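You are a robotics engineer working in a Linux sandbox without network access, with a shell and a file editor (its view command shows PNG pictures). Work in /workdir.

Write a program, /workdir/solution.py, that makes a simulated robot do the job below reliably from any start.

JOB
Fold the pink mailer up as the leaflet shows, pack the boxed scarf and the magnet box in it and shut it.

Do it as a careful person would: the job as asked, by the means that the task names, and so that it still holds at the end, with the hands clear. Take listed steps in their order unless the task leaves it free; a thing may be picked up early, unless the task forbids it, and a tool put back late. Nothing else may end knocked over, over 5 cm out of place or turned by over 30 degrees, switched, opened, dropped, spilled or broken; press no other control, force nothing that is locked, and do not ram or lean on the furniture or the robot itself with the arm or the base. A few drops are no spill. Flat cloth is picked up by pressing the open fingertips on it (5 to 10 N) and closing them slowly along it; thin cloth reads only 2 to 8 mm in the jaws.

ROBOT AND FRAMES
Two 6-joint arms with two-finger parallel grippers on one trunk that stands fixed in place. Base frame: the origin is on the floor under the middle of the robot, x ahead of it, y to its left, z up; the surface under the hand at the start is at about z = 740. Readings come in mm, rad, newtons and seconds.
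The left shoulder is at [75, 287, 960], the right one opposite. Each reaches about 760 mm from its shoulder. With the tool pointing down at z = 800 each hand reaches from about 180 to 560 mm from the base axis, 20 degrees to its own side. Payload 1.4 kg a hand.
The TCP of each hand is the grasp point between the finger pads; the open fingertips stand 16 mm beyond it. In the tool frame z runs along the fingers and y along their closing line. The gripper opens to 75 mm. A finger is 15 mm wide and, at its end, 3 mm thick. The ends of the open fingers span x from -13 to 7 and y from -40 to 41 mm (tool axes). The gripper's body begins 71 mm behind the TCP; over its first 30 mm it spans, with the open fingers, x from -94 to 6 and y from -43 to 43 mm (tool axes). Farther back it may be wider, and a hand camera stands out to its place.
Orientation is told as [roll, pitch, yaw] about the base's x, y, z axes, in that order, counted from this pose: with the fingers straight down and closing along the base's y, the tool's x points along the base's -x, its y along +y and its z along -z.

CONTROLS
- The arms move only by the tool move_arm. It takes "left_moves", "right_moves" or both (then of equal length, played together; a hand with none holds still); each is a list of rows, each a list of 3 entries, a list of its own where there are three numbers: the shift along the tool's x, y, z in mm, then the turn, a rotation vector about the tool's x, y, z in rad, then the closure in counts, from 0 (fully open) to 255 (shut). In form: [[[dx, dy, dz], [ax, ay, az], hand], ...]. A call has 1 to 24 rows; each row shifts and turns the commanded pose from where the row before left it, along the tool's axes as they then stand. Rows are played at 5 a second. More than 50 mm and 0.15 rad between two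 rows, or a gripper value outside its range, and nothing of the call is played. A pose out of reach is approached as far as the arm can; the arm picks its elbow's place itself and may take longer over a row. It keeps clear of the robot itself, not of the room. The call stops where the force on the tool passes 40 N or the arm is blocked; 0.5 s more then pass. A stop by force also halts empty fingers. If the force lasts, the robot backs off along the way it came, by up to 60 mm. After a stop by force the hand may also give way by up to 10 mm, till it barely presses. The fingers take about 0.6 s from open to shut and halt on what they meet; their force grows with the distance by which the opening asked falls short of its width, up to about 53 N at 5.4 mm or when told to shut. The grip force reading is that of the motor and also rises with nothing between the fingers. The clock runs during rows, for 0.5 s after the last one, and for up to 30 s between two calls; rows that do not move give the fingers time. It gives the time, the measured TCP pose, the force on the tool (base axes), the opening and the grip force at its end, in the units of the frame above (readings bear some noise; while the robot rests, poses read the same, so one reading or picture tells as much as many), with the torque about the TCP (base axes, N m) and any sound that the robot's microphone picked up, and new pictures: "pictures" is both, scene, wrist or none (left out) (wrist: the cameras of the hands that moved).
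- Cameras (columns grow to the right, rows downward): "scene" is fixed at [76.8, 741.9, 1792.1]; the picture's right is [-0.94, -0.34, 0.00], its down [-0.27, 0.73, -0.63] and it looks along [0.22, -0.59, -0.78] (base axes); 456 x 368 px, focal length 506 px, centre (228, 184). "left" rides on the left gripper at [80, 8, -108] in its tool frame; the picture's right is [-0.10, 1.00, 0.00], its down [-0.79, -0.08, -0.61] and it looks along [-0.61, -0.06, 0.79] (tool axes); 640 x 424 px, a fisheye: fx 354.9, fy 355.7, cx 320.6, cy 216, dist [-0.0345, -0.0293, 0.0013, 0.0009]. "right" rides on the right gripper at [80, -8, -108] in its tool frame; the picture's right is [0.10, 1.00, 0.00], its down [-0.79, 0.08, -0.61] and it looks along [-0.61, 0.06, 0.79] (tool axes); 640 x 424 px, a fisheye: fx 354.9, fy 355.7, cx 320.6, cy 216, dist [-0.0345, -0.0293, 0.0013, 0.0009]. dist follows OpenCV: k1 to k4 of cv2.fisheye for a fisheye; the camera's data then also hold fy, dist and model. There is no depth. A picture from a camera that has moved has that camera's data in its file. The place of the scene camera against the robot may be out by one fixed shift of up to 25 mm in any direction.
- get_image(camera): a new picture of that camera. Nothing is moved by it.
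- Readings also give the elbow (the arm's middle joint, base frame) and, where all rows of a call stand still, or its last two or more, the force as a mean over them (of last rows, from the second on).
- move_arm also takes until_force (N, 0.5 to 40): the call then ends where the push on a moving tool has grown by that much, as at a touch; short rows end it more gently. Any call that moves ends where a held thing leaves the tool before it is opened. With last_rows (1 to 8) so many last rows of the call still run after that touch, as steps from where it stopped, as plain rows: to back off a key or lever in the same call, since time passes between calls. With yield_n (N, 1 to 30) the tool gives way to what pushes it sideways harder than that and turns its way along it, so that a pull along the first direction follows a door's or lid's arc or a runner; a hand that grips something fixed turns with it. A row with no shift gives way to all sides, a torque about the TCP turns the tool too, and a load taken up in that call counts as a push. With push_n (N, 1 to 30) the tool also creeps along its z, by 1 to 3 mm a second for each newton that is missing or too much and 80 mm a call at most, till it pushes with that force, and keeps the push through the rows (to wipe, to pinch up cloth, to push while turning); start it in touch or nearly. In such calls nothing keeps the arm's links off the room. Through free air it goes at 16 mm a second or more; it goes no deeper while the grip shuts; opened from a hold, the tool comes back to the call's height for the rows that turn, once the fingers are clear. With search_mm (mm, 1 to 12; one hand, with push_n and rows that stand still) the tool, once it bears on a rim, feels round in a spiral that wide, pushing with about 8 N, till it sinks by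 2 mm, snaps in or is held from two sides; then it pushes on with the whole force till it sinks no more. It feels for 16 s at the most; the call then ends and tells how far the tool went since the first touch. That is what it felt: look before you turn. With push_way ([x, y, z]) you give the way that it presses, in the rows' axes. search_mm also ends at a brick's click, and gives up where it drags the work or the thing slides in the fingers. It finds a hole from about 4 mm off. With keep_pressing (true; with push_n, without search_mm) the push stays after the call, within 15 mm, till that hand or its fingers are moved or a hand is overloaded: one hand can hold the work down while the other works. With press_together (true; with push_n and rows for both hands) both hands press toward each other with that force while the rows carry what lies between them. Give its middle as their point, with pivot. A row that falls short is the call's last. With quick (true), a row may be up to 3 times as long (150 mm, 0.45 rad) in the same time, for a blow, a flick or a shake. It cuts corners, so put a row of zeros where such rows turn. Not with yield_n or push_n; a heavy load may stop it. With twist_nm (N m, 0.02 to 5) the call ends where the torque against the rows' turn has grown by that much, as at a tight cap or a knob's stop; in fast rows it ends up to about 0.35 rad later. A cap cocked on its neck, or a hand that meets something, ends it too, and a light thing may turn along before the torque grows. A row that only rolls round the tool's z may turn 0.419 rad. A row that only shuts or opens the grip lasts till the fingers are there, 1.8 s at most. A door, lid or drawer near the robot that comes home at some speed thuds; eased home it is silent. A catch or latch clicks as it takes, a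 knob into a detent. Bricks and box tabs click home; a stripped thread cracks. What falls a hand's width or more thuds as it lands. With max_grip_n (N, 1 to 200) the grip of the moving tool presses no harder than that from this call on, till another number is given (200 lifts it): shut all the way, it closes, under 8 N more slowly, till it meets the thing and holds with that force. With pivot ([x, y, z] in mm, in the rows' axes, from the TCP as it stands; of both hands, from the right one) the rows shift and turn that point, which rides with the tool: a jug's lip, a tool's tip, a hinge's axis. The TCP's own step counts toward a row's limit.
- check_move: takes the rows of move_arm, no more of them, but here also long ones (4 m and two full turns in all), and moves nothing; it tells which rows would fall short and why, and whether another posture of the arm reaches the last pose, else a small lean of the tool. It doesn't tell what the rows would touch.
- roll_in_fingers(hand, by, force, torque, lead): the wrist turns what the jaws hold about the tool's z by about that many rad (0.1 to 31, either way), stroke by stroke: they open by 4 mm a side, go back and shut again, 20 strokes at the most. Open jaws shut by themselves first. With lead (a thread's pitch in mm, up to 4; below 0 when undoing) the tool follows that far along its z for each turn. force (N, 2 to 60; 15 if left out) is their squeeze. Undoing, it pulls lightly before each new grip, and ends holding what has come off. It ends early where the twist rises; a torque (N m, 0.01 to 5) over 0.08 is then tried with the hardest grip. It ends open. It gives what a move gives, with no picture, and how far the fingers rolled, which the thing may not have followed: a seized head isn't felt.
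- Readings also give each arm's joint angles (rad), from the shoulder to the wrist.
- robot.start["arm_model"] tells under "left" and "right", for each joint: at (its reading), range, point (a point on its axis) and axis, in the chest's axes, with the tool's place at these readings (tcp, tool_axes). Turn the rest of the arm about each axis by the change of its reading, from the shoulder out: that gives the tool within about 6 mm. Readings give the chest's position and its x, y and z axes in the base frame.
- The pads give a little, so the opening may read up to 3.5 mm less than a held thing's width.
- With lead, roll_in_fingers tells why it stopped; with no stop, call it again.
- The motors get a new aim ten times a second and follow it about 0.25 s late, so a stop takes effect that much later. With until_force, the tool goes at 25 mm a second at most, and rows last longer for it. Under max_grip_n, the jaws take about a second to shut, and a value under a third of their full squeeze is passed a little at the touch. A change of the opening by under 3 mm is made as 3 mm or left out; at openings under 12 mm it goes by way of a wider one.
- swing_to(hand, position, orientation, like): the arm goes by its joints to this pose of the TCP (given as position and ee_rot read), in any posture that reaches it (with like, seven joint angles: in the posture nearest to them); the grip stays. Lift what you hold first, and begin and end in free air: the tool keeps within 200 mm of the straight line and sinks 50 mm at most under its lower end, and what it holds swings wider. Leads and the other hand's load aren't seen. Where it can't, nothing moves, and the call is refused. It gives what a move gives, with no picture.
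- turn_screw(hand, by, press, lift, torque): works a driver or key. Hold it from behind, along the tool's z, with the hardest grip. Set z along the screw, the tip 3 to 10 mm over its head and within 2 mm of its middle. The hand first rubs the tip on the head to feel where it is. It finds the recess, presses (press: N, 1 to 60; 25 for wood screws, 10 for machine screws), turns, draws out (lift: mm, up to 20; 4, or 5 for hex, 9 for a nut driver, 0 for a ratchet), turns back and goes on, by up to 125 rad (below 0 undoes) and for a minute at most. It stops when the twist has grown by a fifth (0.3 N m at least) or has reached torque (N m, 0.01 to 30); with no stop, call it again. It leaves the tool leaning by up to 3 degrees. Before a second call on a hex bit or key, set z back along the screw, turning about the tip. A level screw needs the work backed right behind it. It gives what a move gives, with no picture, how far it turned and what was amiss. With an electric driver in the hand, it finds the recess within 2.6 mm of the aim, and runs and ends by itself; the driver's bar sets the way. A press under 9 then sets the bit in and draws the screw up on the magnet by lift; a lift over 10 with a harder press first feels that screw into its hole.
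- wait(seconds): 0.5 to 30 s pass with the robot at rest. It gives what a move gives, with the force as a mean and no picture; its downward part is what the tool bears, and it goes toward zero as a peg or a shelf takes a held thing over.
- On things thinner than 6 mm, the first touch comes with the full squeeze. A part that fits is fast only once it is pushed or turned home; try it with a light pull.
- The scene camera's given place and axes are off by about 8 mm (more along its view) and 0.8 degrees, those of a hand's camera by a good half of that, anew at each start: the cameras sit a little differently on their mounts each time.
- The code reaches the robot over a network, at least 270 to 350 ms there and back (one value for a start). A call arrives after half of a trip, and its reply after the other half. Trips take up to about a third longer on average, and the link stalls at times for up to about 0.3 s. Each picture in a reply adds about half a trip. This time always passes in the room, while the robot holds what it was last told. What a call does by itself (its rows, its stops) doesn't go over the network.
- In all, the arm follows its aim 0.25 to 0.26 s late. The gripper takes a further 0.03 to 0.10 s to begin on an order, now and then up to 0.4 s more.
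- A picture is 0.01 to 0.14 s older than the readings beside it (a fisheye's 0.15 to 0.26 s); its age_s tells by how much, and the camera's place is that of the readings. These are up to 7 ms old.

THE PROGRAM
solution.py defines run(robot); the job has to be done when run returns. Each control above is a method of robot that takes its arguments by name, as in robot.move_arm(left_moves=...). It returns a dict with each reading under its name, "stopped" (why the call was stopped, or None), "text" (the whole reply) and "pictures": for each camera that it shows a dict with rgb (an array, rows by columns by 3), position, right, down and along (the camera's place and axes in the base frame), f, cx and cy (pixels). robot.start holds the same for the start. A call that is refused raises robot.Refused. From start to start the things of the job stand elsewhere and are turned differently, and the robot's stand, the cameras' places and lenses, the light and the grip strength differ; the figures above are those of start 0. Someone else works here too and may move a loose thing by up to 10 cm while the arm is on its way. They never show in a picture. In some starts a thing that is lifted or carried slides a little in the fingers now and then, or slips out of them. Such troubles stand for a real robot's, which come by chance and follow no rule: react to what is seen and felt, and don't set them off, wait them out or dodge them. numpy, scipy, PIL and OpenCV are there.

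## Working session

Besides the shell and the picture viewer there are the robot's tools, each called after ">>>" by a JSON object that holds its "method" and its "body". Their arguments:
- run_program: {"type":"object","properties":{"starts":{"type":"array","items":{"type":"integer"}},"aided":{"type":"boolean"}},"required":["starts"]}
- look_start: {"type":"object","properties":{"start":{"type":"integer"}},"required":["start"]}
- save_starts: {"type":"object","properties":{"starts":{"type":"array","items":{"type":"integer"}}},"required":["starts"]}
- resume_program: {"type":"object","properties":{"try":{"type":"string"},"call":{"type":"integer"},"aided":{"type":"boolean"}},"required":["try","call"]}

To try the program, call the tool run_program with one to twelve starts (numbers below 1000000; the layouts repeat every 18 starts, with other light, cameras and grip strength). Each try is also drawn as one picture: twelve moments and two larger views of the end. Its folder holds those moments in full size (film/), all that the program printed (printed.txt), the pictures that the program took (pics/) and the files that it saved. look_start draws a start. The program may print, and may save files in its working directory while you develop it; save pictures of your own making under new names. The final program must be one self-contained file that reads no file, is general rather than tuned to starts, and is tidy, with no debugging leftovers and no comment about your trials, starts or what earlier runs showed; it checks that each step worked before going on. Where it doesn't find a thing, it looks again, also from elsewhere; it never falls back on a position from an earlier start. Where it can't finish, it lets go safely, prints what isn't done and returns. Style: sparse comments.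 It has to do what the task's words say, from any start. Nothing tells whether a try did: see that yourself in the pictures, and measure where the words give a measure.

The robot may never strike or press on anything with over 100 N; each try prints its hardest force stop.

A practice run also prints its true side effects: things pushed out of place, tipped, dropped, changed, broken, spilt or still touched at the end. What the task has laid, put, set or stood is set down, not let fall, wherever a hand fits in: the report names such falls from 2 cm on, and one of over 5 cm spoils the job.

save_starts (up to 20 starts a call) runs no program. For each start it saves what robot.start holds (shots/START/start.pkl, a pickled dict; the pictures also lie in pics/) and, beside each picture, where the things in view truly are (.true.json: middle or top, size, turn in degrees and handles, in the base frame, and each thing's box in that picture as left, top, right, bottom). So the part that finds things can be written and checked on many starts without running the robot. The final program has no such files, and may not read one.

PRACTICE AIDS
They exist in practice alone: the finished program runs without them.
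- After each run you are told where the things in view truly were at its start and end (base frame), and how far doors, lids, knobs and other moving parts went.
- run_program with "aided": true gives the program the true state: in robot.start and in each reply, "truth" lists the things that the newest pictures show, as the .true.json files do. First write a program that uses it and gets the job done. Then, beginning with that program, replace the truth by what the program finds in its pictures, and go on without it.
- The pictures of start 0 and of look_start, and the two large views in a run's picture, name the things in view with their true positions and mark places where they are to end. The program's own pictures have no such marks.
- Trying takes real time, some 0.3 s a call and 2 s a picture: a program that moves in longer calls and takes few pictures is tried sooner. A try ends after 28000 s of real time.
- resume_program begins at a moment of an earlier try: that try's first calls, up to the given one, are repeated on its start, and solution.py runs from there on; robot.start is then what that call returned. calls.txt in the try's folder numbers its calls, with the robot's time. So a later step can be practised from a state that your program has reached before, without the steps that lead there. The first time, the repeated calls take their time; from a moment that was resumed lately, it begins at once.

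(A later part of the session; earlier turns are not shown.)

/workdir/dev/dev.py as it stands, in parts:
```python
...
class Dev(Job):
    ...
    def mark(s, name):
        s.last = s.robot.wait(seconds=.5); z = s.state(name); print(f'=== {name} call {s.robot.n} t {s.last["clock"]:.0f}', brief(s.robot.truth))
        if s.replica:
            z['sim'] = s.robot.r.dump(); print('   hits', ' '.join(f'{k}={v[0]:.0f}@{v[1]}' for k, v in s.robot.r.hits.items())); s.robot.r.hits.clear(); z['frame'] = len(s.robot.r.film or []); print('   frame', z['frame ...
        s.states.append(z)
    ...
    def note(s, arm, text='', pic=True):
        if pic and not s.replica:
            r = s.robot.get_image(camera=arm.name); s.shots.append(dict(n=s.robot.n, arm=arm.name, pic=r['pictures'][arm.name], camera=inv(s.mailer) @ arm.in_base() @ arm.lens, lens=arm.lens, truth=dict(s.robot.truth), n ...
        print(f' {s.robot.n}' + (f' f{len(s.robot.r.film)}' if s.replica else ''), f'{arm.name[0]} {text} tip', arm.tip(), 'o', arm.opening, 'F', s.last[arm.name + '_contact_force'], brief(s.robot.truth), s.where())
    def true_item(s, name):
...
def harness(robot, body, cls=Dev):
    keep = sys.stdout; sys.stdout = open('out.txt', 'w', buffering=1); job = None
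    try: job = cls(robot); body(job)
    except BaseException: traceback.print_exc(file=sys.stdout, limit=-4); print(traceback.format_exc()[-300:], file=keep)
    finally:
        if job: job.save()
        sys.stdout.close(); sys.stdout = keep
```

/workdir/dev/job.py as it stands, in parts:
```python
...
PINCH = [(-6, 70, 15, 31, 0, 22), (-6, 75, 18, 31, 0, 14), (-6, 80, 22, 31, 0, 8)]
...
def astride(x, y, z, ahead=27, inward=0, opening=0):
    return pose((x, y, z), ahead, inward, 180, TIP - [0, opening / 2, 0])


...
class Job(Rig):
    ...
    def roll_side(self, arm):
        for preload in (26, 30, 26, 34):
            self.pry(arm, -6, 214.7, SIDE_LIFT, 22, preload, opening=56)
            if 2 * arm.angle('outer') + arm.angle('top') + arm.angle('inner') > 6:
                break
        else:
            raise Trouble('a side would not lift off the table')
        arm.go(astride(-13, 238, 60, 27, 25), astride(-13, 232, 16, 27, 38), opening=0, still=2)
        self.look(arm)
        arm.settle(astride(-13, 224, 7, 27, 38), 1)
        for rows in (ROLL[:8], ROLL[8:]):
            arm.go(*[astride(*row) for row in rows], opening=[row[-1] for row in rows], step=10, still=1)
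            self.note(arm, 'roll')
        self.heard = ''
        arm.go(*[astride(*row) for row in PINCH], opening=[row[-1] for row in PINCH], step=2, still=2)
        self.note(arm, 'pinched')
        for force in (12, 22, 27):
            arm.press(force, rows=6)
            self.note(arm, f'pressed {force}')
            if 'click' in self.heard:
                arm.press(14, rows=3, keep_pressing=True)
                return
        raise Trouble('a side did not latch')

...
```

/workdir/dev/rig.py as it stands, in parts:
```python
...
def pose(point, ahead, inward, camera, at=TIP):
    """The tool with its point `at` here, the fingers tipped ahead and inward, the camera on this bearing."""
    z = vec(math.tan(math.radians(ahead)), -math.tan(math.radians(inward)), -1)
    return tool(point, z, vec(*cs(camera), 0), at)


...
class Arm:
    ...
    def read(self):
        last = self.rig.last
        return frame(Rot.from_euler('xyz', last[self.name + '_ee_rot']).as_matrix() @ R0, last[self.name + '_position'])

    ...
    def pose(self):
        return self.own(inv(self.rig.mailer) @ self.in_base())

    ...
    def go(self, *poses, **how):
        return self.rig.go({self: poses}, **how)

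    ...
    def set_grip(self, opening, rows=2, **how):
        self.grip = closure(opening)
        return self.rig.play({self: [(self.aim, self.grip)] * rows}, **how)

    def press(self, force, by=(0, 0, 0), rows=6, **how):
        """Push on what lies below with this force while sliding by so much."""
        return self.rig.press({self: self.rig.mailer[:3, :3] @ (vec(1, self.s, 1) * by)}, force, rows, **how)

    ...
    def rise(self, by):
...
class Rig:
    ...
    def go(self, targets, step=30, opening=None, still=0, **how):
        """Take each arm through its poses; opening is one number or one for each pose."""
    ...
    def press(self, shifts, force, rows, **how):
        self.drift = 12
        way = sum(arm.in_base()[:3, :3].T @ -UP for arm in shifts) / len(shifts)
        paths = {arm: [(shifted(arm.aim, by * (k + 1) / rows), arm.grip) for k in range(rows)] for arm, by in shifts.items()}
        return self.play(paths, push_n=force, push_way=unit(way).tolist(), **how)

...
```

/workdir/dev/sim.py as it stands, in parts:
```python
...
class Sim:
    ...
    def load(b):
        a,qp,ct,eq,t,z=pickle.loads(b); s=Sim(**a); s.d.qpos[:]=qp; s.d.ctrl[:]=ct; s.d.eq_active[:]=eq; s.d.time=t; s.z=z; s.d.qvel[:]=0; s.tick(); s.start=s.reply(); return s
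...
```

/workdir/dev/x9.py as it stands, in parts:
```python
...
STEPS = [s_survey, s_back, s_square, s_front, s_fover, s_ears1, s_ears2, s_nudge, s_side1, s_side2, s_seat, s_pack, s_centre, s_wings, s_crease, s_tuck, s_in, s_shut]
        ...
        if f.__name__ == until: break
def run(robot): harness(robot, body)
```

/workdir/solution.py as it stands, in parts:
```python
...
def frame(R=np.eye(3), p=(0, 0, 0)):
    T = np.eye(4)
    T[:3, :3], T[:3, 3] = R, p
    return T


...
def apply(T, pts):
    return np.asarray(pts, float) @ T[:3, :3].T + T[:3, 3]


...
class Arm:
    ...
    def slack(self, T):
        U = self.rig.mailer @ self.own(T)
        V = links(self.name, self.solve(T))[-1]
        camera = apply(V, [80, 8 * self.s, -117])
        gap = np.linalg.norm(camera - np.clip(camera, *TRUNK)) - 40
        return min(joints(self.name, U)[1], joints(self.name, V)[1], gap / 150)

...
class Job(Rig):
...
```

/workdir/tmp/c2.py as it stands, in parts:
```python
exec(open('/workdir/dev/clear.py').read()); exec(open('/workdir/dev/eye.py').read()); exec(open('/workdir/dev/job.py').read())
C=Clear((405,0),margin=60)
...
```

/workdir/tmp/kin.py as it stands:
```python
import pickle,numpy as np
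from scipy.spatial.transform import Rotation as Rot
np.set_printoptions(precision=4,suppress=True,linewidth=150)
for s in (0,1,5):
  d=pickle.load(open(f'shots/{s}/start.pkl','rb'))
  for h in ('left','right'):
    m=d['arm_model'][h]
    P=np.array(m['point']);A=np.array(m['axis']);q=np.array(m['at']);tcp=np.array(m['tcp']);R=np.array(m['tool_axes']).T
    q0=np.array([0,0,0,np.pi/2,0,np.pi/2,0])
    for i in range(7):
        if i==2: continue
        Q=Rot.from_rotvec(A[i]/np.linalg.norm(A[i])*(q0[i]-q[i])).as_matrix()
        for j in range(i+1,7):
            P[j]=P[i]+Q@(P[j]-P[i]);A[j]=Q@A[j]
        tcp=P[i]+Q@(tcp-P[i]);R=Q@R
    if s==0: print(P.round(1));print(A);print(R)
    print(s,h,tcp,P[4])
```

```bash
cd /workdir && cat tmp/cl.sh; sed -n '/=== s_nudge/,$p' runs/025_start1/out.txt | sh tmp/cl.sh | cut -c1-260
```

```text
sed 's/wing[LR]-*[0-9]* //g; s/[fb]ear[LR][7-9][0-9] //g; s/ tilt 0//; s/\.0\b//g' | cut -c1-${1:-170}
=== s_nudge call 248 t 475 front90 back89 wingR-17
 250 l look 60/80 tip [  4.7 195.6  23.5] moved [2.7 1.7 1.7] front90 back89 M [428, 17] -3
 253 l down tip [  0.4 192.3   7.3] o 55.9 F [-6, 0.6, 9.4] front90 back89 M [428, 17] -3
 254 l preloaded tip [  0. 185.   5.] o 56.5 F [-5.3, 7.9, 7.2] front90 back89 M [428, 17] -3
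 256 l pried tip [  2.4 146.9  82.6] o 56.2 F [-1.6, 2.8, -3.2] front90 back89 outerL15 topL38 innerL15 M [428, 17] -3
 258 l look 52/134 tip [ -1.  199.5  89.5] moved [ 0.4 -1.5 -1.8] front90 back89 outerL15 topL14 M [428, 17] -3
 260 l look 99/162 tip [-18.5 232.   18. ] moved [1.2 0.3 2. ] front90 back89 topL14 M [428, 17] -3
 264 l roll tip [-17.2 101.3  72.1] o 64.4 F [-3.3, 3.6, 1.8] front90 back89 outerL90 topL27 innerL5 M [431, 14] -5
 266 l roll tip [-7.3 74.4 14.7] o 28.3 F [-6.1, 3.8, 8.2] front90 back89 outerL90 topL99 innerL60 M [431, 14] -5
 268 l pinched tip [-7.5 83.1 18.1] o 9.2 F [1.1, -0.4, -4.9] front90 back89 outerL90 topL69 innerL111 M [431, 15] -4 tilt 1
   ! 269 heard: click, click
 270 l pressed 12 tip [-7.6 83.7  9.1] o 9.1 F [-3.9, 1.9, 15.9] front90 back89 outerL90 topL80 innerL100 M [431, 15] -4
=== s_side1 call 272 t 519 front90 back89 outerL90 topL80 innerL100 wingR-17
 277 r look 81/108 tip [ -0.1 196.3  23.2] moved [-0.4  2.3  1.7] front90 back89 outerL90 topL80 innerL100 M [432, 15] -4
 280 r down tip [  3.  191.8   6.8] o 55.9 F [-4.1, -0.3, 13.1] front90 back89 outerL90 topL80 innerL100 M [432, 14] -4
 281 r preloaded tip [  2.7 184.5   4.8] o 56.4 F [-6.5, -7.9, 10.5] front90 back89 outerL90 topL80 innerL100 M [433, 14] -4
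 283 r pried tip [  5.  148.4  84.8] o 56.2 F [-0.4, -1.5, -3.3] front90 outerR18 topR32 innerR14 back89 outerL90 topL80 innerL100 M [434, 14] -4
 285 r look 94/162 tip [ -2.5 197.9  88.7] moved [-3.8 -1.2 -1.7] front90 outerR2 topR10 back89 outerL90 topL80 innerL100 M [434, 14] -4
 287 r look 97/204 tip [-10.3 230.3  19.3] moved [0.3 0.5 3.8] front90 outerR2 topR10 back89 outerL90 topL80 innerL100 M [434, 14] -4
 291 r roll tip [-11.8 103.3  75.7] o 64.3 F [-5.7, -3.3, 2.4] front89 outerR85 topR33 innerR6 back89 outerL90 topL80 innerL100 M [438, 18] -3
 293 r roll tip [-2.4 72.2 14.4] o 29.9 F [-2.2, -0.2, 3.5] front89 outerR89 topR98 innerR62 back89 outerL90 topL80 innerL100 M [439, 18] -3
 295 r pinched tip [-3.1 83.3 18.6] o 8.8 F [5.1, 4.6, -5.9] front89 outerR90 topR70 innerR110 back89 outerL90 topL80 innerL100 M [438, 14] -3 tilt 1
 297 r pressed 12 tip [-3.3 84.5 13. ] o 8.8 F [-6.2, -1.2, 15.3] front89 outerR90 topR73 innerR108 back89 outerL90 topL80 innerL100 M [438, 14] -4
   ! 298 heard: click, click
 299 r pressed 22 tip [-2.8 84.8 11.4] o 8.9 F [-9.3, -2.2, 20.5] front89 outerR90 topR80 innerR100 back89 outerL90 topL80 innerL100 M [439, 14] -4
=== s_side2 call 301 t 570 front89 outerR90 topR80 innerR100 back89 outerL90 topL80 innerL100 wingR-17
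 306 r lid leant tip [113.6  54.5 121.6] o 0 F [-8.4, -3.1, 2.4] front89 outerR90 topR80 innerR99 back86 outerL90 topL80 innerL100 lid-37 M [442, 13] -2
 311 l look 34/116 tip [-18.3  76.6  74.3] moved [ 2.   1.8 -4.7] front89 outerR90 topR80 innerR99 back86 outerL90 topL80 innerL99 lid-37 M [441, 9] -2
=== s_seat call 313 t 592 front89 outerR90 topR80 innerR99 back86 outerL90 topL80 innerL99 lid-37
    q 1.00 315 l find boxed scarf [514.2 361.8 748.3] 104 true [508. 365. 749.] 104 in box [ 54.5 358.1   9. ]
    q 1.00 318 l find boxed scarf [515.2 362.7 751.3] 104 true [508. 365. 749.] 104 in box [ 54.5 358.1   9. ]
    q 1.00 320 l find boxed scarf [515.2 360.1 752.1] 104 true [508. 365. 749.] 104 in box [ 54.5 358.1   9. ]
 325 l gripped tip [ 66.6 349.9  -2.7] o 52.6 F [-0.6, 0.3, 3.3] front89 outerR90 topR80 innerR99 back89 outerL90 topL80 innerL99 lid-17 M [441, 9] -2
 329 l look 11/50 tip [ 4.7 -5.5 83. ] moved [-0.  0.  0.] front89 outerR90 topR80 innerR99 back89 outerL90 topL80 innerL99 lid-17 M [441, 9] -2
 334 l down tip [1.  1.3 3.4] o 52.6 F [-0.4, 0.6, 6.5] front89 outerR90 topR80 innerR99 back89 outerL90 topL80 innerL99 lid-17 M [432, 10] 0
 338 l look 38/56 tip [-1.6  1.9 77.2] moved [-1.1  1.4  0.6] front89 outerR90 topR80 innerR99 back89 outerL90 topL80 innerL99 lid-16 M [431, 10] 0
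    q 0.09 339 l find boxed scarf true [430.  16. 752.] 88 in box [-1.  6. 12.]
    q -0.01 343 l find boxed scarf true [430.  16. 752.] 88 in box [-1.  6. 12.]
    q -0.32 346 r find boxed scarf true [430.  16. 752.] 88 in box [-1.  6. 12.]
    q 0.11 349 l find boxed scarf true [430.  16. 752.] 88 in box [-1.  6. 12.]
    q 0.06 352 r find boxed scarf true [430.  16. 752.] 88 in box [-1.  6. 12.]
    q -0.04 355 l find boxed scarf true [430.  16. 752.] 88 in box [-1.  6. 12.]
    q 0.78 358 r find boxed scarf [426.9  12.8 768.5] 87 true [430.  16. 752.] 88 in box [-1.  6. 12.]
    q 1.00 361 r find boxed scarf [429.4  17.1 767.9] 87 true [430.  16. 752.] 88 in box [-1.  6. 12.]
    q 1.00 363 r find boxed scarf [427.4  19.9 765.9] 88 true [430.  16. 752.] 88 in box [-1.  6. 12.]
 368 r gripped tip [-2.9 -2.7  9.8] o 52.6 F [5.8, 6.3, 3.5] front89 outerR90 topR80 innerR99 back89 outerL90 topL80 innerL99 lid-16 M [430, 10] 1
 371 r look 40/62 tip [   9.6 -133.7   72.8] moved [   7.6 -132.4   -5.6] front89 outerR90 topR80 innerR99 back89 outerL90 topL80 innerL99 lid-16 M [432, -119] 3
 376 r down tip [4.5 0.3 9.5] o 52.6 F [0, -0.3, 2.1] front89 outerR90 topR80 innerR99 back89 outerL90 topL80 innerL99 lid-16 M [432, -119] 3
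 380 r look 35/45 tip [ 6.4 -2.6 75.5] moved [-0.2  0.3  0.2] front89 outerR90 topR80 innerR99 back89 outerL90 topL80 innerL99 lid-16 M [432, -119] 3
    q 0.41 381 r find boxed scarf true [ 437. -118.  752.] 93 in box [ 5.   0.7 12. ]
    q 0.00 385 l find boxed scarf true [ 437. -118.  752.] 93 in box [ 5.   0.7 12. ]
    q -0.07 388 r find boxed scarf true [ 437. -118.  752.] 93 in box [ 5.   0.7 12. ]
    q 0.11 391 l find boxed scarf true [ 437. -118.  752.] 93 in box [ 5.   0.7 12. ]
    q -0.04 394 r find boxed scarf true [ 437. -118.  752.] 93 in box [ 5.   0.7 12. ]
    q 0.12 397 l find boxed scarf true [ 437. -118.  752.] 93 in box [ 5.   0.7 12. ]
    q 1.00 400 r find boxed scarf [ 429.8 -118.4  764.5] 94 true [ 437. -118.  752.] 93 in box [ 5.   0.7 12. ]
    q 1.00 403 r find boxed scarf [ 435.1 -116.2  760.7] 93 true [ 437. -118.  752.] 93 in box [ 5.   0.7 12. ]
    q 0.82 405 r find boxed scarf [ 433.6 -113.5  758.7] 93 true [ 437. -118.  752.] 93 in box [ 4.   0.8 12. ]
 410 r gripped tip [ 4.8 -1.8  4.1] o 53 F [0, -1.1, 1.4] front89 outerR90 topR80 innerR99 back89 outerL90 topL81 innerL99 lid-16 M [438, -121] 6
 413 r look 10/42 tip [  16.9 -122.3   80.8] moved [  12.5 -121.4    0. ] front89 outerR90 topR80 innerR99 back89 outerL90 topL81 innerL99 lid-16 M [440, -241] 9
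 418 r down tip [-2.6  2.6  8.5] o 52.9 F [-0.3, 0.9, 2.2] front89 outerR90 topR80 innerR99 back89 outerL90 topL81 innerL99 lid-16 M [440, -241] 9
 422 r look 26/35 tip [ 8.1 -3.3 77. ] moved [ 2.1 -1.2  1.3] front89 outerR90 topR80 innerR99 back89 outerL90 topL81 innerL99 lid-16 M [438, -242] 9
    q 0.23 423 r find boxed scarf true [ 439. -245.  752.] 101 in box [ 0.5 -3.1 12. ]
    q 0.12 427 l find boxed scarf true [ 439. -245.  752.] 101 in box [ 0.5 -3.1 12. ]
   ! 429 the right forearm leant on something, up to 20 N
   ! 429 stopped in row 4 (right hand): the arm was blocked (forearm on something outside); the commanded pose is now the measured one
    q -0.03 430 r find boxed scarf true [ 439. -245.  752.] 101 in box [ 0.5 -3.1 12. ]
    q 0.23 433 l find boxed scarf true [ 439. -245.  752.] 101 in box [ 0.5 -3.1 12. ]
   ! 435 the right forearm leant on something, up to 27 N
   ! 435 stopped in row 5 (right hand): the force on the tool passed its limit at 40 N (the readings are from after the stop); the commanded pose is now the measured one
    q -0.11 436 r find boxed scarf true [ 439. -245.  752.] 101 in box [ 0.5 -3.1 12. ]
   ! 437 the right forearm leant on something, up to 6 N
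    q 0.82 439 l find boxed scarf [ 435.8 -241.5  759.8] 100 true [ 439. -245.  752.] 101 in box [ 0.5 -3.1 12. ]
    q 1.00 442 r find boxed scarf [ 437.9 -241.5  760.2] 101 true [ 439. -245.  752.] 101 in box [ 0.5 -3.1 12. ]
    q 0.79 445 r find boxed scarf [ 437.1 -240.5  759.7] 101 true [ 439. -245.  752.] 101 in box [ 0.5 -3.1 12. ]
 450 r gripped tip [0.4 2.5 5. ] o 52.6 F [-4.8, 0.5, 0.5] front89 outerR90 topR81 innerR99 back88 outerL90 topL81 innerL98 lid-16 M [438, -242] 9
 453 r look 1/14 tip [   7.1 -114.7   79. ] moved [   7.9 -110.3    0. ] front89 outerR90 topR81 innerR99 back89 outerL90 topL81 innerL98 lid-16 M [456, -351] 13
 458 r down tip [ 1.9 -0.3  5.3] o 52.6 F [-1, 0.2, 5] front89 outerR90 topR81 innerR99 back89 outerL90 topL81 innerL98 lid-16 M [456, -351] 13
 462 r look 26/33 tip [ 3.6  6.  77.9] moved [ 1.1 -3.   1.3] front89 outerR90 topR81 innerR99 back89 outerL90 topL81 innerL98 lid-16 M [456, -351] 13
    q 1.00 463 r find boxed scarf [ 458.1 -348.4  760.9] 104 true [ 459. -350.  752.] 104 in box [ 3.1  0.3 12. ]
   ! 465 stopped in row 4 (right hand): the force on the tool passed its limit at 48 N (the readings are from after the stop); the commanded pose is now the measured one
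Traceback (most recent call last):
  File "solution.py", line 619, in go
    return self.rig.go({self: poses}, **how)
           ~~~~~~~~~~~^^^^^^^^^^^^^^^^^^^^^^
  File "solution.py", line 665, in go
    legs = {arm: arm.route(poses, step) for arm, poses in targets.items()}
                 ~~~~~~~~~^^^^^^^^^^^^^
  File "solution.py", line 605, in route
    for T in map(self.within_reach, poses):
             ~~~^^^^^^^^^^^^^^^^^^^^^^^^^^
  File "solution.py", line 601, in within_reach
    raise Trouble(f'the {self.name} arm does not reach {tip.round()}')
<run_path>.Trouble: the right arm does not reach [-95. 300. 220.]
```

```bash
cd /workdir && for s in 7 10 16 9 13; do echo "--- $s"; sed -n '/=== s_nudge/,$p' runs/025_start$s/out.txt | grep -E 'roll|pinched|pressed|===|heard|!' | sed 's/front[0-9]* //; s/back[0-9]* //' | sh tmp/cl.sh 200; done
```

```text
--- 7
=== s_nudge call 237 t 460 wingL-16
 253 r roll tip [-15.5 100.5  74.4] o 64.4 F [3.5, -3, -0.6] innerR7 topR35 outerR85 M [433, -134] -1
 255 r roll tip [-9.3 74.2 13.3] o 29.8 F [-4.6, -1, 3.2] innerR60 topR98 outerR89 M [433, -134] -1
 257 r pinched tip [-10.1  83.8  17.8] o 8.9 F [0.6, -0.1, -9.8] innerR103 topR77 outerR90 M [432, -135] -2 tilt 1
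   ! 258 heard: click, click
 259 r pressed 12 tip [-9.1 84.6 11.9] o 8.9 F [0.6, -0.6, -3] innerR100 topR80 outerR90 M [432, -135] -2
=== s_side1 call 261 t 502 innerR100 topR81 outerR90 wingL-16
 280 l roll tip [ -9.2 100.2  78.3] o 64 F [-5.5, 4.4, 3.4] innerR99 topR81 outerR90 topL50 innerL9 outerL74 M [441, -141] -3
 282 l roll tip [-0.6 69.3 16.3] o 30.6 F [-5.3, 4.3, 2.3] innerR99 topR81 outerR90 topL98 innerL62 outerL89 M [441, -141] -3
 284 l pinched tip [ 0.8 79.1 18.4] o 8.7 F [3.8, -5.4, -3] innerR99 topR81 outerR90 topL73 innerL107 outerL90 M [442, -140] -2
 286 l pressed 12 tip [-0.6 79.8 13.7] o 8.7 F [-3.5, 1.2, 18.6] innerR99 topR81 outerR90 topL74 innerL106 outerL90 M [442, -140] -2
 288 l pressed 22 tip [-0.3 80.2 12.2] o 8.7 F [-6.4, 2.3, 22.9] innerR99 topR81 outerR90 topL75 innerL106 outerL90 M [442, -140] -2
 290 l pressed 27 tip [ 0.  80.3 11.4] o 8.7 F [-8.7, 2.3, 28.6] innerR99 topR81 outerR90 topL76 innerL105 outerL90 M [442, -140] -2
    def s_side2(j): w = j.worker(); j.unhold(w); j.roll_side(w)
  File "solution.py", line 1044, in roll_side
--- 10
=== s_nudge call 243 t 452 wingL-17
 259 r roll tip [-15.3  99.1  75.1] o 64.2 F [5, -2, -1.2] innerR7 topR33 outerR88 M [439, -136] 0
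 261 r roll tip [-7.6 77.2 14.1] o 28.6 F [0.4, -1.5, 3.8] innerR61 topR99 outerR90 M [439, -136] 0
 263 r pinched tip [-7.3 85.5 18.7] o 8.9 F [0.9, -1.4, -7.9] innerR111 topR69 outerR90 outerL2 M [439, -136] -1 tilt 1
 265 r pressed 12 tip [-7.7 86.1 13.7] o 9 F [-0.4, -2.5, 1.2] innerR104 topR76 outerR90 M [439, -136] -1
   ! 266 heard: click, click
 267 r pressed 22 tip [-7.8 86.1 11.5] o 9 F [-10.8, -3.1, 20.2] innerR99 topR81 outerR90 M [439, -136] -1
=== s_side1 call 269 t 496 innerR99 topR81 outerR90 wingL-17
 288 l roll tip [-10.8  99.5  77.8] o 63.7 F [-3.3, 4, 3.2] innerR99 topR81 outerR90 outerL84 topL36 innerL7 M [447, -138] -2
 290 l roll tip [-3.6 71.  16.6] o 30.4 F [-0.1, 1.1, 1.7] innerR99 topR81 outerR90 outerL89 topL98 innerL61 M [447, -138] -2
 292 l pinched tip [-2.1 81.1 18.9] o 8.6 F [-0.2, 1.2, -2.9] innerR99 topR81 outerR90 outerL90 topL70 innerL110 M [447, -137] -2
 294 l pressed 12 tip [-3.3 81.8 14.3] o 8.6 F [-3.5, 2.5, 15.8] innerR99 topR81 outerR90 outerL90 topL70 innerL110 M [448, -137] -1
 296 l pressed 22 tip [-2.8 83.  12.4] o 8.6 F [-5.8, 2.8, 24.8] innerR99 topR81 outerR90 outerL90 topL71 innerL109 M [448, -137] -1
 298 l pressed 27 tip [-2.7 83.  11.2] o 8.8 F [-10.4, 5.9, 28.5] innerR99 topR81 outerR90 outerL90 topL73 innerL107 M [448, -137] -1
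    def s_side2(j): w = j.worker(); j.unhold(w); j.roll_side(w)
  File "solution.py", line 1044, in roll_side
--- 16
=== s_nudge call 245 t 458 wingL-20
 281 r roll tip [-14.1 100.7  74.4] o 64.3 F [2.2, -1.1, 2.5] outerR84 topR37 innerR7 M [412, -78] 5
 283 r roll tip [-9.1 68.9 13.9] o 30 F [-0.8, 1.1, 4.8] outerR90 topR98 innerR61 M [412, -79] 5
 285 r pinched tip [-8.6 79.4 17.7] o 9 F [4, 3.6, -10] outerR90 topR70 innerR110 M [412, -81] 4 tilt 1
   ! 286 heard: click, click
 287 r pressed 12 tip [-7.3 80.1  8.2] o 9 F [-5.9, 0.2, 8.1] outerR90 topR81 innerR99 M [413, -81] 4
=== s_side1 call 289 t 534 outerR90 topR81 innerR99 wingL-20
 308 l roll tip [-13.   98.6  78.3] o 64.5 F [-3.9, 4.2, 2.5] outerR90 topR81 innerR99 outerL83 topL34 innerL7 M [420, -89] 4
 310 l roll tip [-6.6 67.7 16.9] o 28.6 F [-2.9, 3.8, 4.2] outerR90 topR81 innerR99 outerL90 topL99 innerL60 M [420, -89] 4
 312 l pinched tip [-7.  77.4 19.2] o 8.8 F [1.8, -1, -4.5] outerR90 topR81 innerR99 outerL90 topL73 innerL107 M [420, -88] 5
 314 l pressed 12 tip [-6.5 79.2 15.7] o 8.8 F [-1.8, -0.1, 14.4] outerR90 topR81 innerR99 outerL90 topL74 innerL106 M [420, -88] 5
 316 l pressed 22 tip [-6.3 79.8 14.8] o 8.8 F [-7.4, 4.5, 24] outerR90 topR81 innerR99 outerL90 topL74 innerL106 M [420, -88] 5
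 318 l pressed 27 tip [-6.4 80.1 13.4] o 8.8 F [-7.9, 2.9, 27.5] outerR90 topR81 innerR99 outerL90 topL75 innerL105 M [421, -88] 5
    def s_side2(j): w = j.worker(); j.unhold(w); j.roll_side(w)
  File "solution.py", line 1044, in roll_side
--- 9
=== s_nudge call 196 t 391 wingR-21
 212 l roll tip [-13.9 103.6  73.7] o 64.3 F [1.8, 1.5, 1.2] outerL87 topL24 innerL5 M [431, 77] -3
 214 l roll tip [-7.9 70.8 15.4] o 30.3 F [-5.2, 0.5, 2.3] outerL89 topL84 innerL83 M [431, 77] -4
 216 l pinched tip [-6.6 79.6 19.5] o 9.2 F [4.7, -6, -2.7] outerL90 topL69 innerL111 M [434, 84] -2 tilt 1
 218 l pressed 12 tip [-5.4 80.2 10.6] o 9.2 F [-5.3, -0.9, 13.1] outerL90 topL73 innerL107 M [434, 85] -2
 220 l pressed 22 tip [-3.4 80.6  5.8] o 9.2 F [-8.8, -0.4, 18.2] outerL90 topL74 innerL106 M [434, 85] -2
 222 l pressed 27 tip [-3.6 80.2  4.8] o 9.2 F [-10, 1.2, 24.5] outerL90 topL74 innerL106 M [434, 85] -3
    def s_side1(j): j.roll_side(j.worker().other)
  File "solution.py", line 1044, in roll_side
--- 13
=== s_nudge call 216 t 421 wingR-26
 232 l roll tip [-12.8  99.8  74.7] o 63.6 F [0.3, 1.5, 3.3] innerL5 outerL88 topL30 M [443, 27] -7
 234 l roll tip [-5.1 65.5 11.5] o 30 F [-3.7, -1, 2.1] innerL78 outerL89 topL87 M [444, 28] -7
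   ! 235 stopped in row 4 (left hand): the held thing left the tool; the commanded pose is now the measured one
 237 l pinched tip [-1.6 78.1 15.7] o 8.4 F [2.7, -3.4, -3.5] innerL111 outerL90 topL69 M [447, 34] -7 tilt 1
 239 l pressed 12 tip [-2.1 78.8 10.6] o 8.4 F [-7.6, 1.2, 14.1] innerL110 outerL90 topL70 M [447, 34] -7
 241 l pressed 22 tip [-1.8 78.8 10.2] o 8.6 F [-5.2, -0.5, 16.7] innerL110 outerL90 topL70 M [447, 34] -7
 243 l pressed 27 tip [-2.3 78.9  8.3] o 8.6 F [-8.9, 1.5, 28] innerL110 outerL90 topL70 M [447, 34] -7
    def s_side1(j): j.roll_side(j.worker().other)
  File "solution.py", line 1044, in roll_side
```

```bash
cd /workdir && for s in 0 2; do echo "--- $s"; sed -n '/=== s_fover/,$p' runs/025_start$s/out.txt | sh tmp/cl.sh 200 | grep -v '^  *[~^]' | tail -32; done
```

```text
--- 0
=== s_fover call 152 t 280 fearR-22 fearL-13 front90 bearR-14 back79 bearL-8 wingL-13
 158 r look 104/116 tip [-10.6  54.3  21.8] moved [ 1.5  2.6 -0.1] fearR-22 fearL-13 front90 bearR-14 back79 bearL-8 M [425, -76] -10
 164 l look 140/156 tip [-86.9 155.2  28. ] moved [ 0.1  5.  -0.8] fearR-22 fearL-13 front90 bearR-14 back79 bearL-8 M [426, -75] -10
 169 l swept 158 tip [-33.5  57.3  14.9] o 0 F [0.1, 1.4, 1.1] fearR-22 fearL160 front79 bearR-14 back79 bearL-8 M [430, -76] -12
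 172 l look 154/171 tip [-26.8 168.7  89.3] moved [-13.3  -1.8  -1.8] fearR-22 front78 bearR-14 back79 bearL-8 M [430, -76] -12
Traceback (most recent call last):
  File "solution.py", line 619, in go
    return self.rig.go({self: poses}, **how)
  File "solution.py", line 665, in go
    legs = {arm: arm.route(poses, step) for arm, poses in targets.items()}
  File "solution.py", line 605, in route
    for T in map(self.within_reach, poses):
  File "solution.py", line 601, in within_reach
    raise Trouble(f'the {self.name} arm does not reach {tip.round()}')
<run_path>.Trouble: the left arm does not reach [ 88. 170.  79.]
--- 2
=== s_fover call 117 t 210 fearR-22 fearL-13 front88 bearL-7 bearR-15 back79 wingL-17
 123 r look 92/94 tip [-0.1 42.8 22.7] moved [ 0.1 -0.2 -0.5] fearR-22 fearL-13 front88 bearL-7 bearR-15 back79 M [437, -28] 4
 129 l look 89/134 tip [-90.2 149.9  29.6] moved [0.4 2.5 1.4] fearR-22 fearL-13 front88 bearL-7 bearR-15 back79 M [437, -28] 4
 134 l swept 158 tip [-31.9  57.5  11.2] o 0 F [-2.3, 1.6, 3.7] fearR-22 fearL144 front86 bearL-7 bearR-15 back79 M [438, -28] 4
 137 l look 139/164 tip [-12.8 169.8  84.1] moved [-1.3 -1.6 -5.9] fearR-22 front85 bearL-7 bearR-15 back79 M [438, -28] 4
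 139 l look 81/95 tip [ 96.1 156.7  12. ] moved [5.  0.4 5. ] fearR-22 front85 bearL-7 bearR-15 back79 M [438, -27] 4
   ! 140 stopped in row 3 (left hand): the force on the tool passed its limit at 40 N (the readings are from after the stop); the commanded pose is now the measured one
 144 l swept 158 tip [31.2 56.8 23.2] o 0 F [-3, 2.9, 3.7] fearR-22 front85 bearL135 bearR-15 back78 M [439, -28] 4
 147 l look 152/184 tip [ 14.6 166.2  90.1] moved [-5.4 -2.1 -3.1] fearR-22 front85 bearR-15 back78 M [439, -28] 4
=== s_ears1 call 149 t 278 fearR-22 front85 bearR-15 back78 wingL-17
 154 l look 127/160 tip [-14.8  51.8  15.7] moved [2.1 4.7 0.9] fearR-22 front85 bearR-15 back78 M [439, -28] 4
 160 r look 101/133 tip [-80.  131.1  23.7] moved [-1.7 -0.1  1.7] fearR-22 front85 bearR-15 back78 M [441, -29] 4
 165 r swept 158 tip [-26.9  64.8  40.5] o 0 F [1.7, -0.4, 1] fearR136 front74 bearR-15 back78 M [447, -29] 7
 168 r look 168/174 tip [-33.8 174.3 102.1] moved [-15.8  -3.2  -1.8] front74 bearR-15 back78 M [447, -29] 7
 170 r look 105/116 tip [ 97.2 152.9  55. ] moved [-0.1 -1.   1.2] front74 bearR-15 back78 M [447, -29] 7
 175 r swept 158 tip [48.7 53.9 18.2] o 0 F [-5.6, -1.2, 3.6] front74 bearR172 back67 M [447, -29] 7
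 178 r look 169/194 tip [ 20.3 171.3  88.1] moved [-1.4  0.1 -0.8] front74 back67 M [447, -29] 7
=== s_ears2 call 180 t 343 front74 back67 wingL-17
 183 r nudged tip [-53.6  72.1  34. ] o 0 F [-8.3, -2.5, 4.2] front93 back68 M [452, -30] 9
 186 r look 300/350 tip [-11.3 189.2 119.8] moved [-10.4  -2.6   1.5] front90 back68 M [452, -30] 9
Traceback (most recent call last):
  File "solution.py", line 619, in go
    return self.rig.go({self: poses}, **how)
  File "solution.py", line 665, in go
    legs = {arm: arm.route(poses, step) for arm, poses in targets.items()}
  File "solution.py", line 605, in route
    for T in map(self.within_reach, poses):
  File "solution.py", line 601, in within_reach
    raise Trouble(f'the {self.name} arm does not reach {tip.round()}')
<run_path>.Trouble: the right arm does not reach [123. 168. 137.]
```

```bash
cd /workdir && python - <<'E'
import re
s=open('dev/dev.py').read()
s=s.replace("""'o', arm.opening, 'F',""","""'o', arm.opening, 'g', s.last.get(arm.name + '_grip_force'), 'F',""")
open('dev/dev.py','w').write(s)
s=open('dev/job.py').read()
s=s.replace("""        self.note(arm, 'pinched')
        for force in (12, 22, 27):""","""        self.note(arm, 'pinched')
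        self.latch(arm)

    def latch(self, arm):
        for force in (12, 22, 27):""")
open('dev/job.py','w').write(s)
E
cat > dev/x10.py <<'E'
exec(open('/workdir/dev/x9.py').read().replace('def run(robot)', 'def run0(robot)'))
class Exp(Dev):
    def latch(s, arm):
        def lean():
            R = arm.pose()[:3, :3]; return f'lean {math.degrees(math.asin(R[2,1])):.1f} yaw {math.degrees(math.asin(R[0,1])):.1f}'
        print(lean())
        for N in (16, 24, 34):
            arm.set_grip(0, rows=4, max_grip_n=N); s.note(arm, f'grip {N} ' + lean(), False)
            for force in (14, 22, 30, 30):
                arm.press(force, rows=6); s.note(arm, f'pressed {force} ' + lean(), False)
                if 'click' in s.heard: return
            arm.set_grip(8, rows=2, max_grip_n=200)
            T = arm.pose(); arm.rise(12); arm.go(astride(*PINCH[-1]), step=3, still=2); s.note(arm, 'up again')
def run(robot):
    def b(j):
        names = [f.__name__ for f in STEPS]; f = STEPS[names.index(j.done) + 1]; f(j); j.mark(f.__name__)
    harness(robot, b, Exp)
E
cat mk.sh; sh mk.sh x10; python -c "import solution"
```

```text
cd /workdir/dev; cat kin.py cam.py model.py eye.py rig.py job.py dev.py $1.py > ../solution.py
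```

>>> {"method": "resume_program", "body": {"try": "025_start10", "call": 269, "aided": true}}

```text
start 10: the program ran to its end; ended at 548 s after 28 calls; force stops 0; side effects: mailer right side is still touched; mailer right inner is still touched; mailer left side is still touched; mailer left inner is still touched; picture: runs/026_start10/film.png
truly, at the start (base frame, mm): pink mailer middle [431.0, -130.0, 741.0], turned -90.0 degrees; boxed scarf middle [496.0, 217.0, 749.0], turned -116.0 degrees; pink mailer inside top [435.0, -130.0, 743.0], turned -90.0 degrees; magnet box middle [499.0, -458.0, 748.0], turned -87.0 degrees; pink mailer right inner wall middle [431.0, -316.0, 741.0], turned to 0.0 degrees (shut 90.0, open 0.0); pink mailer right front ear middle [348.0, -239.0, 741.0], turned to -0.0 degrees (shut 90.0, open 0.0); pink mailer right wall top middle [431.0, -283.0, 741.0], turned to 0.0 degrees (shut 90.0, open 0.0); pink mailer right outer wall middle [431.0, -249.0, 741.0], turned to -0.0 degrees (shut 90.0, open 0.0)
truly, at the end (base frame, mm): pink mailer middle [448.0, -137.0, 741.0], turned -91.0 degrees; boxed scarf middle [496.0, 217.0, 749.0], turned -116.0 degrees; magnet box middle [499.0, -458.0, 748.0], turned -87.0 degrees; pink mailer right front ear middle [415.0, -221.0, 771.0], turned to 89.9 degrees (shut 90.0, open 0.0); pink mailer left outer wall middle [450.0, -49.0, 772.0], turned to 90.4 degrees (shut 90.0, open 0.0); pink mailer left inner wall middle [450.0, -55.0, 774.0], turned to 100.3 degrees (shut 90.0, open 0.0); pink mailer right outer wall middle [446.0, -225.0, 772.0], turned to 90.4 degrees (shut 90.0, open 0.0); pink mailer right inner wall middle [446.0, -218.0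, 773.0], turned to 99.0 degrees (shut 90.0, open 0.0); pink mailer left front ear middle [419.0, -51.0, 771.0], turned to 89.9 degrees (shut 90.0, open 0.0); pink mailer right wall top middle [446.0, -221.0, 803.0], turned to 81.4 degrees (shut 90.0, open 0.0); pink mailer left wall top middle [450.0, -52.0, 803.0], turned to 80.1 degrees (shut 90.0, open 0.0); pink mailer front wall middle [393.0, -135.0, 772.0], turned to 89.1 degrees (shut 90.0, open 0.0); pink mailer back wall middle [503.0, -138.0, 772.0], turned to 88.3 degrees (shut 90.0, open 0.0); pink mailer right lid wing middle [501.0, -237.0, 855.0], turned to 1.3 degrees (shut 90.0, open 0.0); pink mailer left lid wing middle [513.0, -40.0, 855.0], turned to -17.0 degrees (shut 90.0, open 0.0); pink mailer lid middle [504.0, -138.0, 855.0], turned to 1.0 degrees (shut 90.0, open 0.0)
truly, parts that move: pink mailer right inner wall turns from 90 (shut) to 0 (open) degrees: 0 at the start, -0.9 to 110.7 on the way, 99 at the end; pink mailer right front ear turns from 90 (shut) to 0 (open) degrees: -0 at the start, -41.1 to 161.8 on the way, 89.9 at the end; pink mailer right wall top turns from 90 (shut) to 0 (open) degrees: 0 at the start, 0 to 98.6 on the way, 81.4 at the end; pink mailer right outer wall turns from 90 (shut) to 0 (open) degrees: -0 at the start, -0 to 90.4 on the way, 90.4 at the end; pink mailer left outer wall turns from 90 (shut) to 0 (open) degrees: -0 at the start, -0.1 to 90.4 on the way, 90.4 at the end; pink mailer left wall top turns from 90 (shut) to 0 (open) degrees: 0 at the start, -0.1 to 99 on the way, 80.1 at the end; pink mailer left front ear turns from 90 (shut) to 0 (open) degrees: -0 at the start, -33.5 to 145.9 on the way, 89.9 at the end; pink mailer left inner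 wall turns from 90 (shut) to 0 (open) degrees: 0 at the start, -1 to 104.1 on the way, 100.3 at the end
```

>>> {"method": "resume_program", "body": {"try": "025_start9", "call": 196, "aided": true}}

```text
start 9: the program ran to its end; ended at 471 s after 49 calls; force stops 4, the hardest at 42 N; side effects: mailer is still touched; mailer left side is still touched; mailer left inner is still touched; picture: runs/027_start9/film.png
truly, at the start (base frame, mm): pink mailer middle [381.0, 70.0, 741.0], turned -90.0 degrees; boxed scarf middle [460.0, 415.0, 749.0], turned -60.0 degrees; pink mailer inside top [385.0, 70.0, 743.0], turned -90.0 degrees; magnet box middle [408.0, -241.0, 748.0], turned -82.0 degrees; pink mailer left front ear middle [298.0, 179.0, 741.0], turned to -0.0 degrees (shut 90.0, open 0.0); pink mailer right front ear middle [298.0, -39.0, 741.0], turned to -0.0 degrees (shut 90.0, open 0.0); pink mailer left outer wall middle [381.0, 189.0, 741.0], turned to -0.0 degrees (shut 90.0, open 0.0); pink mailer left wall top middle [381.0, 223.0, 741.0], turned to 0.0 degrees (shut 90.0, open 0.0); pink mailer front wall middle [297.0, 70.0, 741.0], turned to 0.0 degrees (shut 90.0, open 0.0); pink mailer right outer wall middle [381.0, -49.0, 741.0], turned to -0.0 degrees (shut 90.0, open 0.0); pink mailer right wall top middle [381.0, -83.0, 741.0], turned to 0.0 degrees (shut 90.0, open 0.0); pink mailer left inner wall middle [381.0, 256.0, 741.0], turned to 0.0 degrees (shut 90.0, open 0.0); pink mailer right inner wall middle [381.0, -116.0, 741.0], turned to 0.0 degrees (shut 90.0, open 0.0); pink mailer left back ear middle [464.0, 179.0, 741.0], turned to 0.0 degrees (shut 90.0, open 0.0); pink mailer right back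 ear middle [464.0, -39.0, 741.0], turned to 0.0 degrees (shut 90.0, open 0.0); pink mailer back wall middle [466.0, 70.0, 741.0], turned to -0.0 degrees (shut 90.0, open 0.0)
truly, at the end (base frame, mm): pink mailer middle [430.0, 95.0, 747.0], turned -91.0 degrees; boxed scarf middle [460.0, 415.0, 749.0], turned -60.0 degrees; pink mailer left outer wall middle [432.0, 182.0, 783.0], turned to 89.8 degrees (shut 90.0, open 0.0); pink mailer left inner wall middle [432.0, 175.0, 785.0], turned to 107.6 degrees (shut 90.0, open 0.0); pink mailer left front ear middle [398.0, 179.0, 784.0], turned to 89.5 degrees (shut 90.0, open 0.0); pink mailer right front ear middle [394.0, 7.0, 774.0], turned to 83.9 degrees (shut 90.0, open 0.0); pink mailer left wall top middle [432.0, 177.0, 814.0], turned to 72.6 degrees (shut 90.0, open 0.0); pink mailer left back ear middle [466.0, 178.0, 784.0], turned to 89.5 degrees (shut 90.0, open 0.0); pink mailer right back ear middle [462.0, 5.0, 774.0], turned to 83.0 degrees (shut 90.0, open 0.0); pink mailer right outer wall middle [427.0, -24.0, 742.0], turned to 3.0 degrees (shut 90.0, open 0.0); pink mailer front wall middle [373.0, 95.0, 778.0], turned to 83.5 degrees (shut 90.0, open 0.0); pink mailer back wall middle [488.0, 92.0, 777.0], turned to 83.0 degrees (shut 90.0, open 0.0); pink mailer right wall top middle [426.0, -57.0, 742.0], turned to 0.2 degrees (shut 90.0, open 0.0); pink mailer left lid wing middle [500.0, 186.0, 865.0], turned to 1.2 degrees (shut 90.0, open 0.0); pink mailer right inner wall middle [425.0, -91.0, 742.0], turned to 0.0 degrees (shut 90.0, open 0.0); pink mailer right lid wing middle [503.0, -11.0, 853.0], turned to -20.6 degrees (shut 90.0, open 0.0)
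truly, parts that move: pink mailer left front ear turns from 90 (shut) to 0 (open) degrees: -0 at the start, -43.9 to 140 on the way, 89.5 at the end; pink mailer right front ear turns from 90 (shut) to 0 (open) degrees: -0 at the start, -33.4 to 163.2 on the way, 83.9 at the end; pink mailer left outer wall turns from 90 (shut) to 0 (open) degrees: -0 at the start, -0 to 90.4 on the way, 89.8 at the end; pink mailer left wall top turns from 90 (shut) to 0 (open) degrees: 0 at the start, 0 to 84.2 on the way, 72.6 at the end; pink mailer front wall turns from 90 (shut) to 0 (open) degrees: 0 at the start, 0 to 150.9 on the way, 83.5 at the end; pink mailer right outer wall turns from 90 (shut) to 0 (open) degrees: -0 at the start, -0.1 to 4.4 on the way, 3 at the end; pink mailer right wall top turns from 90 (shut) to 0 (open) degrees: 0 at the start, 0 to 0.2 on the way, 0.2 at the end; pink mailer left inner wall turns from 90 (shut) to 0 (open) degrees: 0 at the start, -0.9 to 110.4 on the way, 107.6 at the end
```

```bash
cd /workdir; ls runs | tail -3; for d in $(ls -d runs/02[67]*); do echo $d; grep -E 'roll|pinched|pressed|===|heard|!|lean|again|Error|Trouble' $d/out.txt | sed 's/front[0-9]* //; s/back[0-9]* //' | sh tmp/cl.sh 200; done
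```

```text
025_start9
026_start10
027_start9
runs/026_start10
 288 l roll tip [-11.2  99.9  77.3] o 63.8 g 0.4 F [-3.9, 4.7, 2.5] innerR99 topR81 outerR90 outerL84 topL36 innerL7 M [447, -138] -2
 290 l roll tip [-2.6 70.3 16.1] o 29.8 g 1.1 F [-4.6, 5.3, 3.5] innerR99 topR81 outerR90 outerL90 topL99 innerL59 M [447, -138] -2
 292 l pinched tip [-2.7 81.3 17.6] o 8.9 g 22.3 F [6.9, -6.3, -4.2] innerR99 topR81 outerR90 outerL90 topL76 innerL104 M [447, -137] -1
lean -0 yaw -0.5
 293 l grip 16 lean -0 yaw -0.5 tip [-2.7 81.5 17.7] o 8.9 g 21.6 F [6.8, -6.5, -4.2] innerR99 topR81 outerR90 outerL90 topL76 innerL104 M [447, -137] -1
 294 l pressed 14 lean 0.6 yaw -0.3 tip [-2.7 83.3 12.8] o 8.9 g 21.8 F [-6.5, 5, 18.9] innerR99 topR81 outerR90 outerL90 topL77 innerL104 M [447, -137] -1
 295 l pressed 22 lean 0.9 yaw -0.4 tip [-2.6 83.6 11.5] o 9 g 22.2 F [-7.4, 4.1, 23] innerR99 topR81 outerR90 outerL90 topL79 innerL101 M [447, -137] -1
   ! 296 heard: click, click
 296 l pressed 30 lean 1.3 yaw -0.6 tip [-1.  83.9  6.3] o 9.2 g 23.6 F [-9.6, 6.4, 28.9] innerR99 topR81 outerR90 outerL90 topL80 innerL100 M [448, -137] -1
=== s_side2 call 297 t 548 innerR99 topR81 outerR90 outerL90 topL80 innerL100 wingL-17
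runs/027_start9
 212 l roll tip [-12.9 104.7  73.1] o 64.3 g 0.1 F [1.2, 2.9, 1.3] outerL88 topL20 innerL4 M [431, 77] -3
 214 l roll tip [-8.2 70.6 14.1] o 30.3 g 1.1 F [-6.1, 0.7, 3.2] outerL89 topL84 innerL82 M [431, 77] -3
 216 l pinched tip [-6.3 79.9 19. ] o 9.2 g 10 F [4.8, -4.9, -9.2] outerL90 topL70 innerL110 M [434, 85] -2 tilt 1
lean -1.8 yaw 0.5
 217 l grip 16 lean -1.8 yaw 0.5 tip [-6.5 80.2 18.9] o 9.2 g 10.4 F [6, -5, -8.8] outerL90 topL70 innerL110 M [434, 85] -2 tilt 1
 218 l pressed 14 lean -1.6 yaw 0.1 tip [-4.4 81.2  6.6] o 9.2 g 9.8 F [-3.8, -0.6, 13.8] outerL90 topL73 innerL107 M [434, 85] -2
 219 l pressed 22 lean -1.7 yaw 0.4 tip [-4.2 81.2  6.2] o 9.2 g 10.1 F [-2.9, -1.5, 13] outerL90 topL74 innerL106 M [434, 85] -2
   ! 220 stopped in row 3 (left hand): the force on the tool passed its limit at 40 N (the readings are from after the stop); the commanded pose is now the measured one
 220 l pressed 30 lean -1.7 yaw 0.4 tip [-4.  80.7  6.1] o 9.2 g 9.7 F [-4.4, -0.2, 14] outerL90 topL74 innerL106 M [434, 85] -2
   ! 221 stopped in row 4 (left hand): the force on the tool passed its limit at 42 N (the readings are from after the stop); the commanded pose is now the measured one
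 221 l pressed 30 lean -1.8 yaw 0.5 tip [-4.  80.5  5.5] o 9.2 g 10.1 F [-9, 3, 19.4] outerL90 topL74 innerL106 M [434, 85] -2
 226 l up again tip [-7.3 85.3 23. ] o 9.9 g 12.5 F [2.2, -0.9, -7.6] outerL90 topL74 outerR4 innerL107 M [433, 94] -1 tilt 4
 227 l grip 24 lean 0.8 yaw -0.2 tip [-7.8 86.5 22.7] o 9.2 g 31 F [4.7, -2.8, -6.5] outerL90 topL74 outerR4 innerL106 M [433, 95] 0 tilt 4
 228 l pressed 14 lean 0.5 yaw -0.5 tip [-7.6 85.2  3.2] o 8.8 g 30.3 F [-13.9, 5.3, 30.7] outerL90 topL75 innerL105 M [433, 90] -2
 229 l pressed 22 lean 0.6 yaw -0.6 tip [-7.3 85.1  3.1] o 8.8 g 29.5 F [-13.2, 4.3, 30.4] outerL90 topL75 innerL105 M [433, 90] -2
 230 l pressed 30 lean 0.5 yaw -0.5 tip [-6.2 84.9  4.6] o 8.8 g 29.4 F [-8.9, 2.7, 29.9] outerL90 topL75 innerL105 M [433, 90] -2
 231 l pressed 30 lean 0.5 yaw -0.4 tip [-6.3 85.   3.8] o 8.8 g 30.2 F [-10.8, 2.6, 30.7] outerL90 topL75 innerL105 M [433, 90] -2
 235 l up again tip [-6.1 85.  18.7] o 8.8 g 29.5 F [1.6, -0.5, -7.6] outerL90 topL73 outerR3 innerL107 M [432, 92] -2 tilt 3
 236 l grip 34 lean 0.9 yaw -0.2 tip [-6.5 85.4 19.4] o 8.5 g 38.8 F [5.8, -2.8, -6.5] outerL90 topL73 outerR3 innerL107 M [432, 93] -2 tilt 3
 237 l pressed 14 lean 0.2 yaw -0.4 tip [-5.  83.7  5.7] o 8.5 g 38.6 F [-8.5, 1.8, 23.3] outerL90 topL75 innerL106 M [434, 89] -2
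 238 l pressed 22 lean 0.3 yaw -0.4 tip [-4.8 83.6  6.1] o 8.5 g 39 F [-3.4, 0.7, 19.7] outerL90 topL75 innerL106 M [434, 89] -2
   ! 239 stopped in row 3 (left hand): the force on the tool passed its limit at 40 N (the readings are from after the stop); the commanded pose is now the measured one
 239 l pressed 30 lean 0.3 yaw -0.3 tip [-4.6 83.1  6.3] o 8.5 g 38.9 F [-4, 1.8, 16.6] outerL90 topL75 innerL105 M [434, 89] -3
   ! 240 stopped in row 4 (left hand): the force on the tool passed its limit at 41 N (the readings are from after the stop); the commanded pose is now the measured one
 240 l pressed 30 lean 0.4 yaw -0.3 tip [-4.3 83.   6. ] o 8.5 g 38.5 F [-8.5, 3.3, 18.4] outerL90 topL75 innerL105 M [434, 89] -3
 244 l up again tip [-9.  88.3 20.3] o 8.8 g 39.1 F [5.4, -3.7, -8] outerL90 topL73 outerR3 innerL108 M [430, 95] -1 tilt 3
=== s_side1 call 245 t 471 outerL90 topL73 outerR3 innerL108 wingR-21
```

```bash
cd /workdir && grep -h ' grip tip' runs/025_start*/out.txt | awk '{for(i=1;i<=NF;i++) if($i=="o") printf "%s ", $(i+1)}'; echo; cat > tmp/r1.py <<'E'
import sys; sys.path.insert(0,'/workdir')
from solution import *
import pickle
class R: start=pickle.load(open('/workdir/shots/0/start.pkl','rb'))
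j=Job(R)
for tilt in (46,50,53):
  for x in (385,408,440):
    row=[]
    for y in (-140,-80,0,80):
        j.mailer=frame(p=[x,y,740])
        T=astride(26,80,12,tilt,0,8)
        row.append(f'{j.left.slack(T):.2f}')
    cam=min(apply(T,[(a,0,b) for a,b in ((105,-117),(95,-134),(90,-99))])[:,2])
    print(tilt,x,row,'cam z',round(cam),'palm',apply(T,(6,0,-71)),'tipcorner',apply(T,(7,0,16)))
E
python tmp/r1.py; grep -n -i "camera\|cam" dev/sim.py | head
```

```text
2.4 2.5 2.3 2.4 2.3 2.4 2.4 2.4 2.3 2.3 2.3 2.3 2.3 2.5 2.4 2.4 
46 385 ['0.40', '0.40', '0.40', '0.40'] cam z 28 palm [-37.6  84.   69.2] tipcorner [24.3 84.   8.1]
46 408 ['0.54', '0.54', '0.54', '0.54'] cam z 28 palm [-37.6  84.   69.2] tipcorner [24.3 84.   8.1]
46 440 ['0.74', '0.74', '0.74', '0.74'] cam z 28 palm [-37.6  84.   69.2] tipcorner [24.3 84.   8.1]
50 385 ['0.42', '0.42', '0.42', '0.42'] cam z 18 palm [-41.4  84.   64.7] tipcorner [24.6 84.   8. ]
50 408 ['0.55', '0.55', '0.55', '0.55'] cam z 18 palm [-41.4  84.   64.7] tipcorner [24.6 84.   8. ]
50 440 ['0.75', '0.75', '0.75', '0.70'] cam z 18 palm [-41.4  84.   64.7] tipcorner [24.6 84.   8. ]
53 385 ['0.45', '0.45', '0.45', '0.45'] cam z 10 palm [-44.1  84.   61.1] tipcorner [24.8 84.   7.9]
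53 408 ['0.57', '0.57', '0.57', '0.53'] cam z 10 palm [-44.1  84.   61.1] tipcorner [24.8 84.   7.9]
53 440 ['0.76', '0.76', '0.76', '0.65'] cam z 10 palm [-44.1  84.   61.1] tipcorner [24.8 84.   7.9]
4:exec(''.join(open('/workdir/dev/'+f+'.py').read() for f in ('kin','cam','model')))
42:        x+=cap([-20,0,-120],[70,8*s,-120],4,'stalk')+box([63,8*s-18,-132],[96,8*s+18,-102],'cam')
122:            G={h:[s.m.geom(f'{h}_{n}').id for n in ('fore','w1','w2','motor','rail','cam','fing1_1','fing-1_1','fing1_2','fing-1_2')] for h in SIDE}; s._pairs=[(a,b) for a in G['left'] for b in G['right']]
133:    def get_image(s,camera): s.wait(.5); return s.reply()
```

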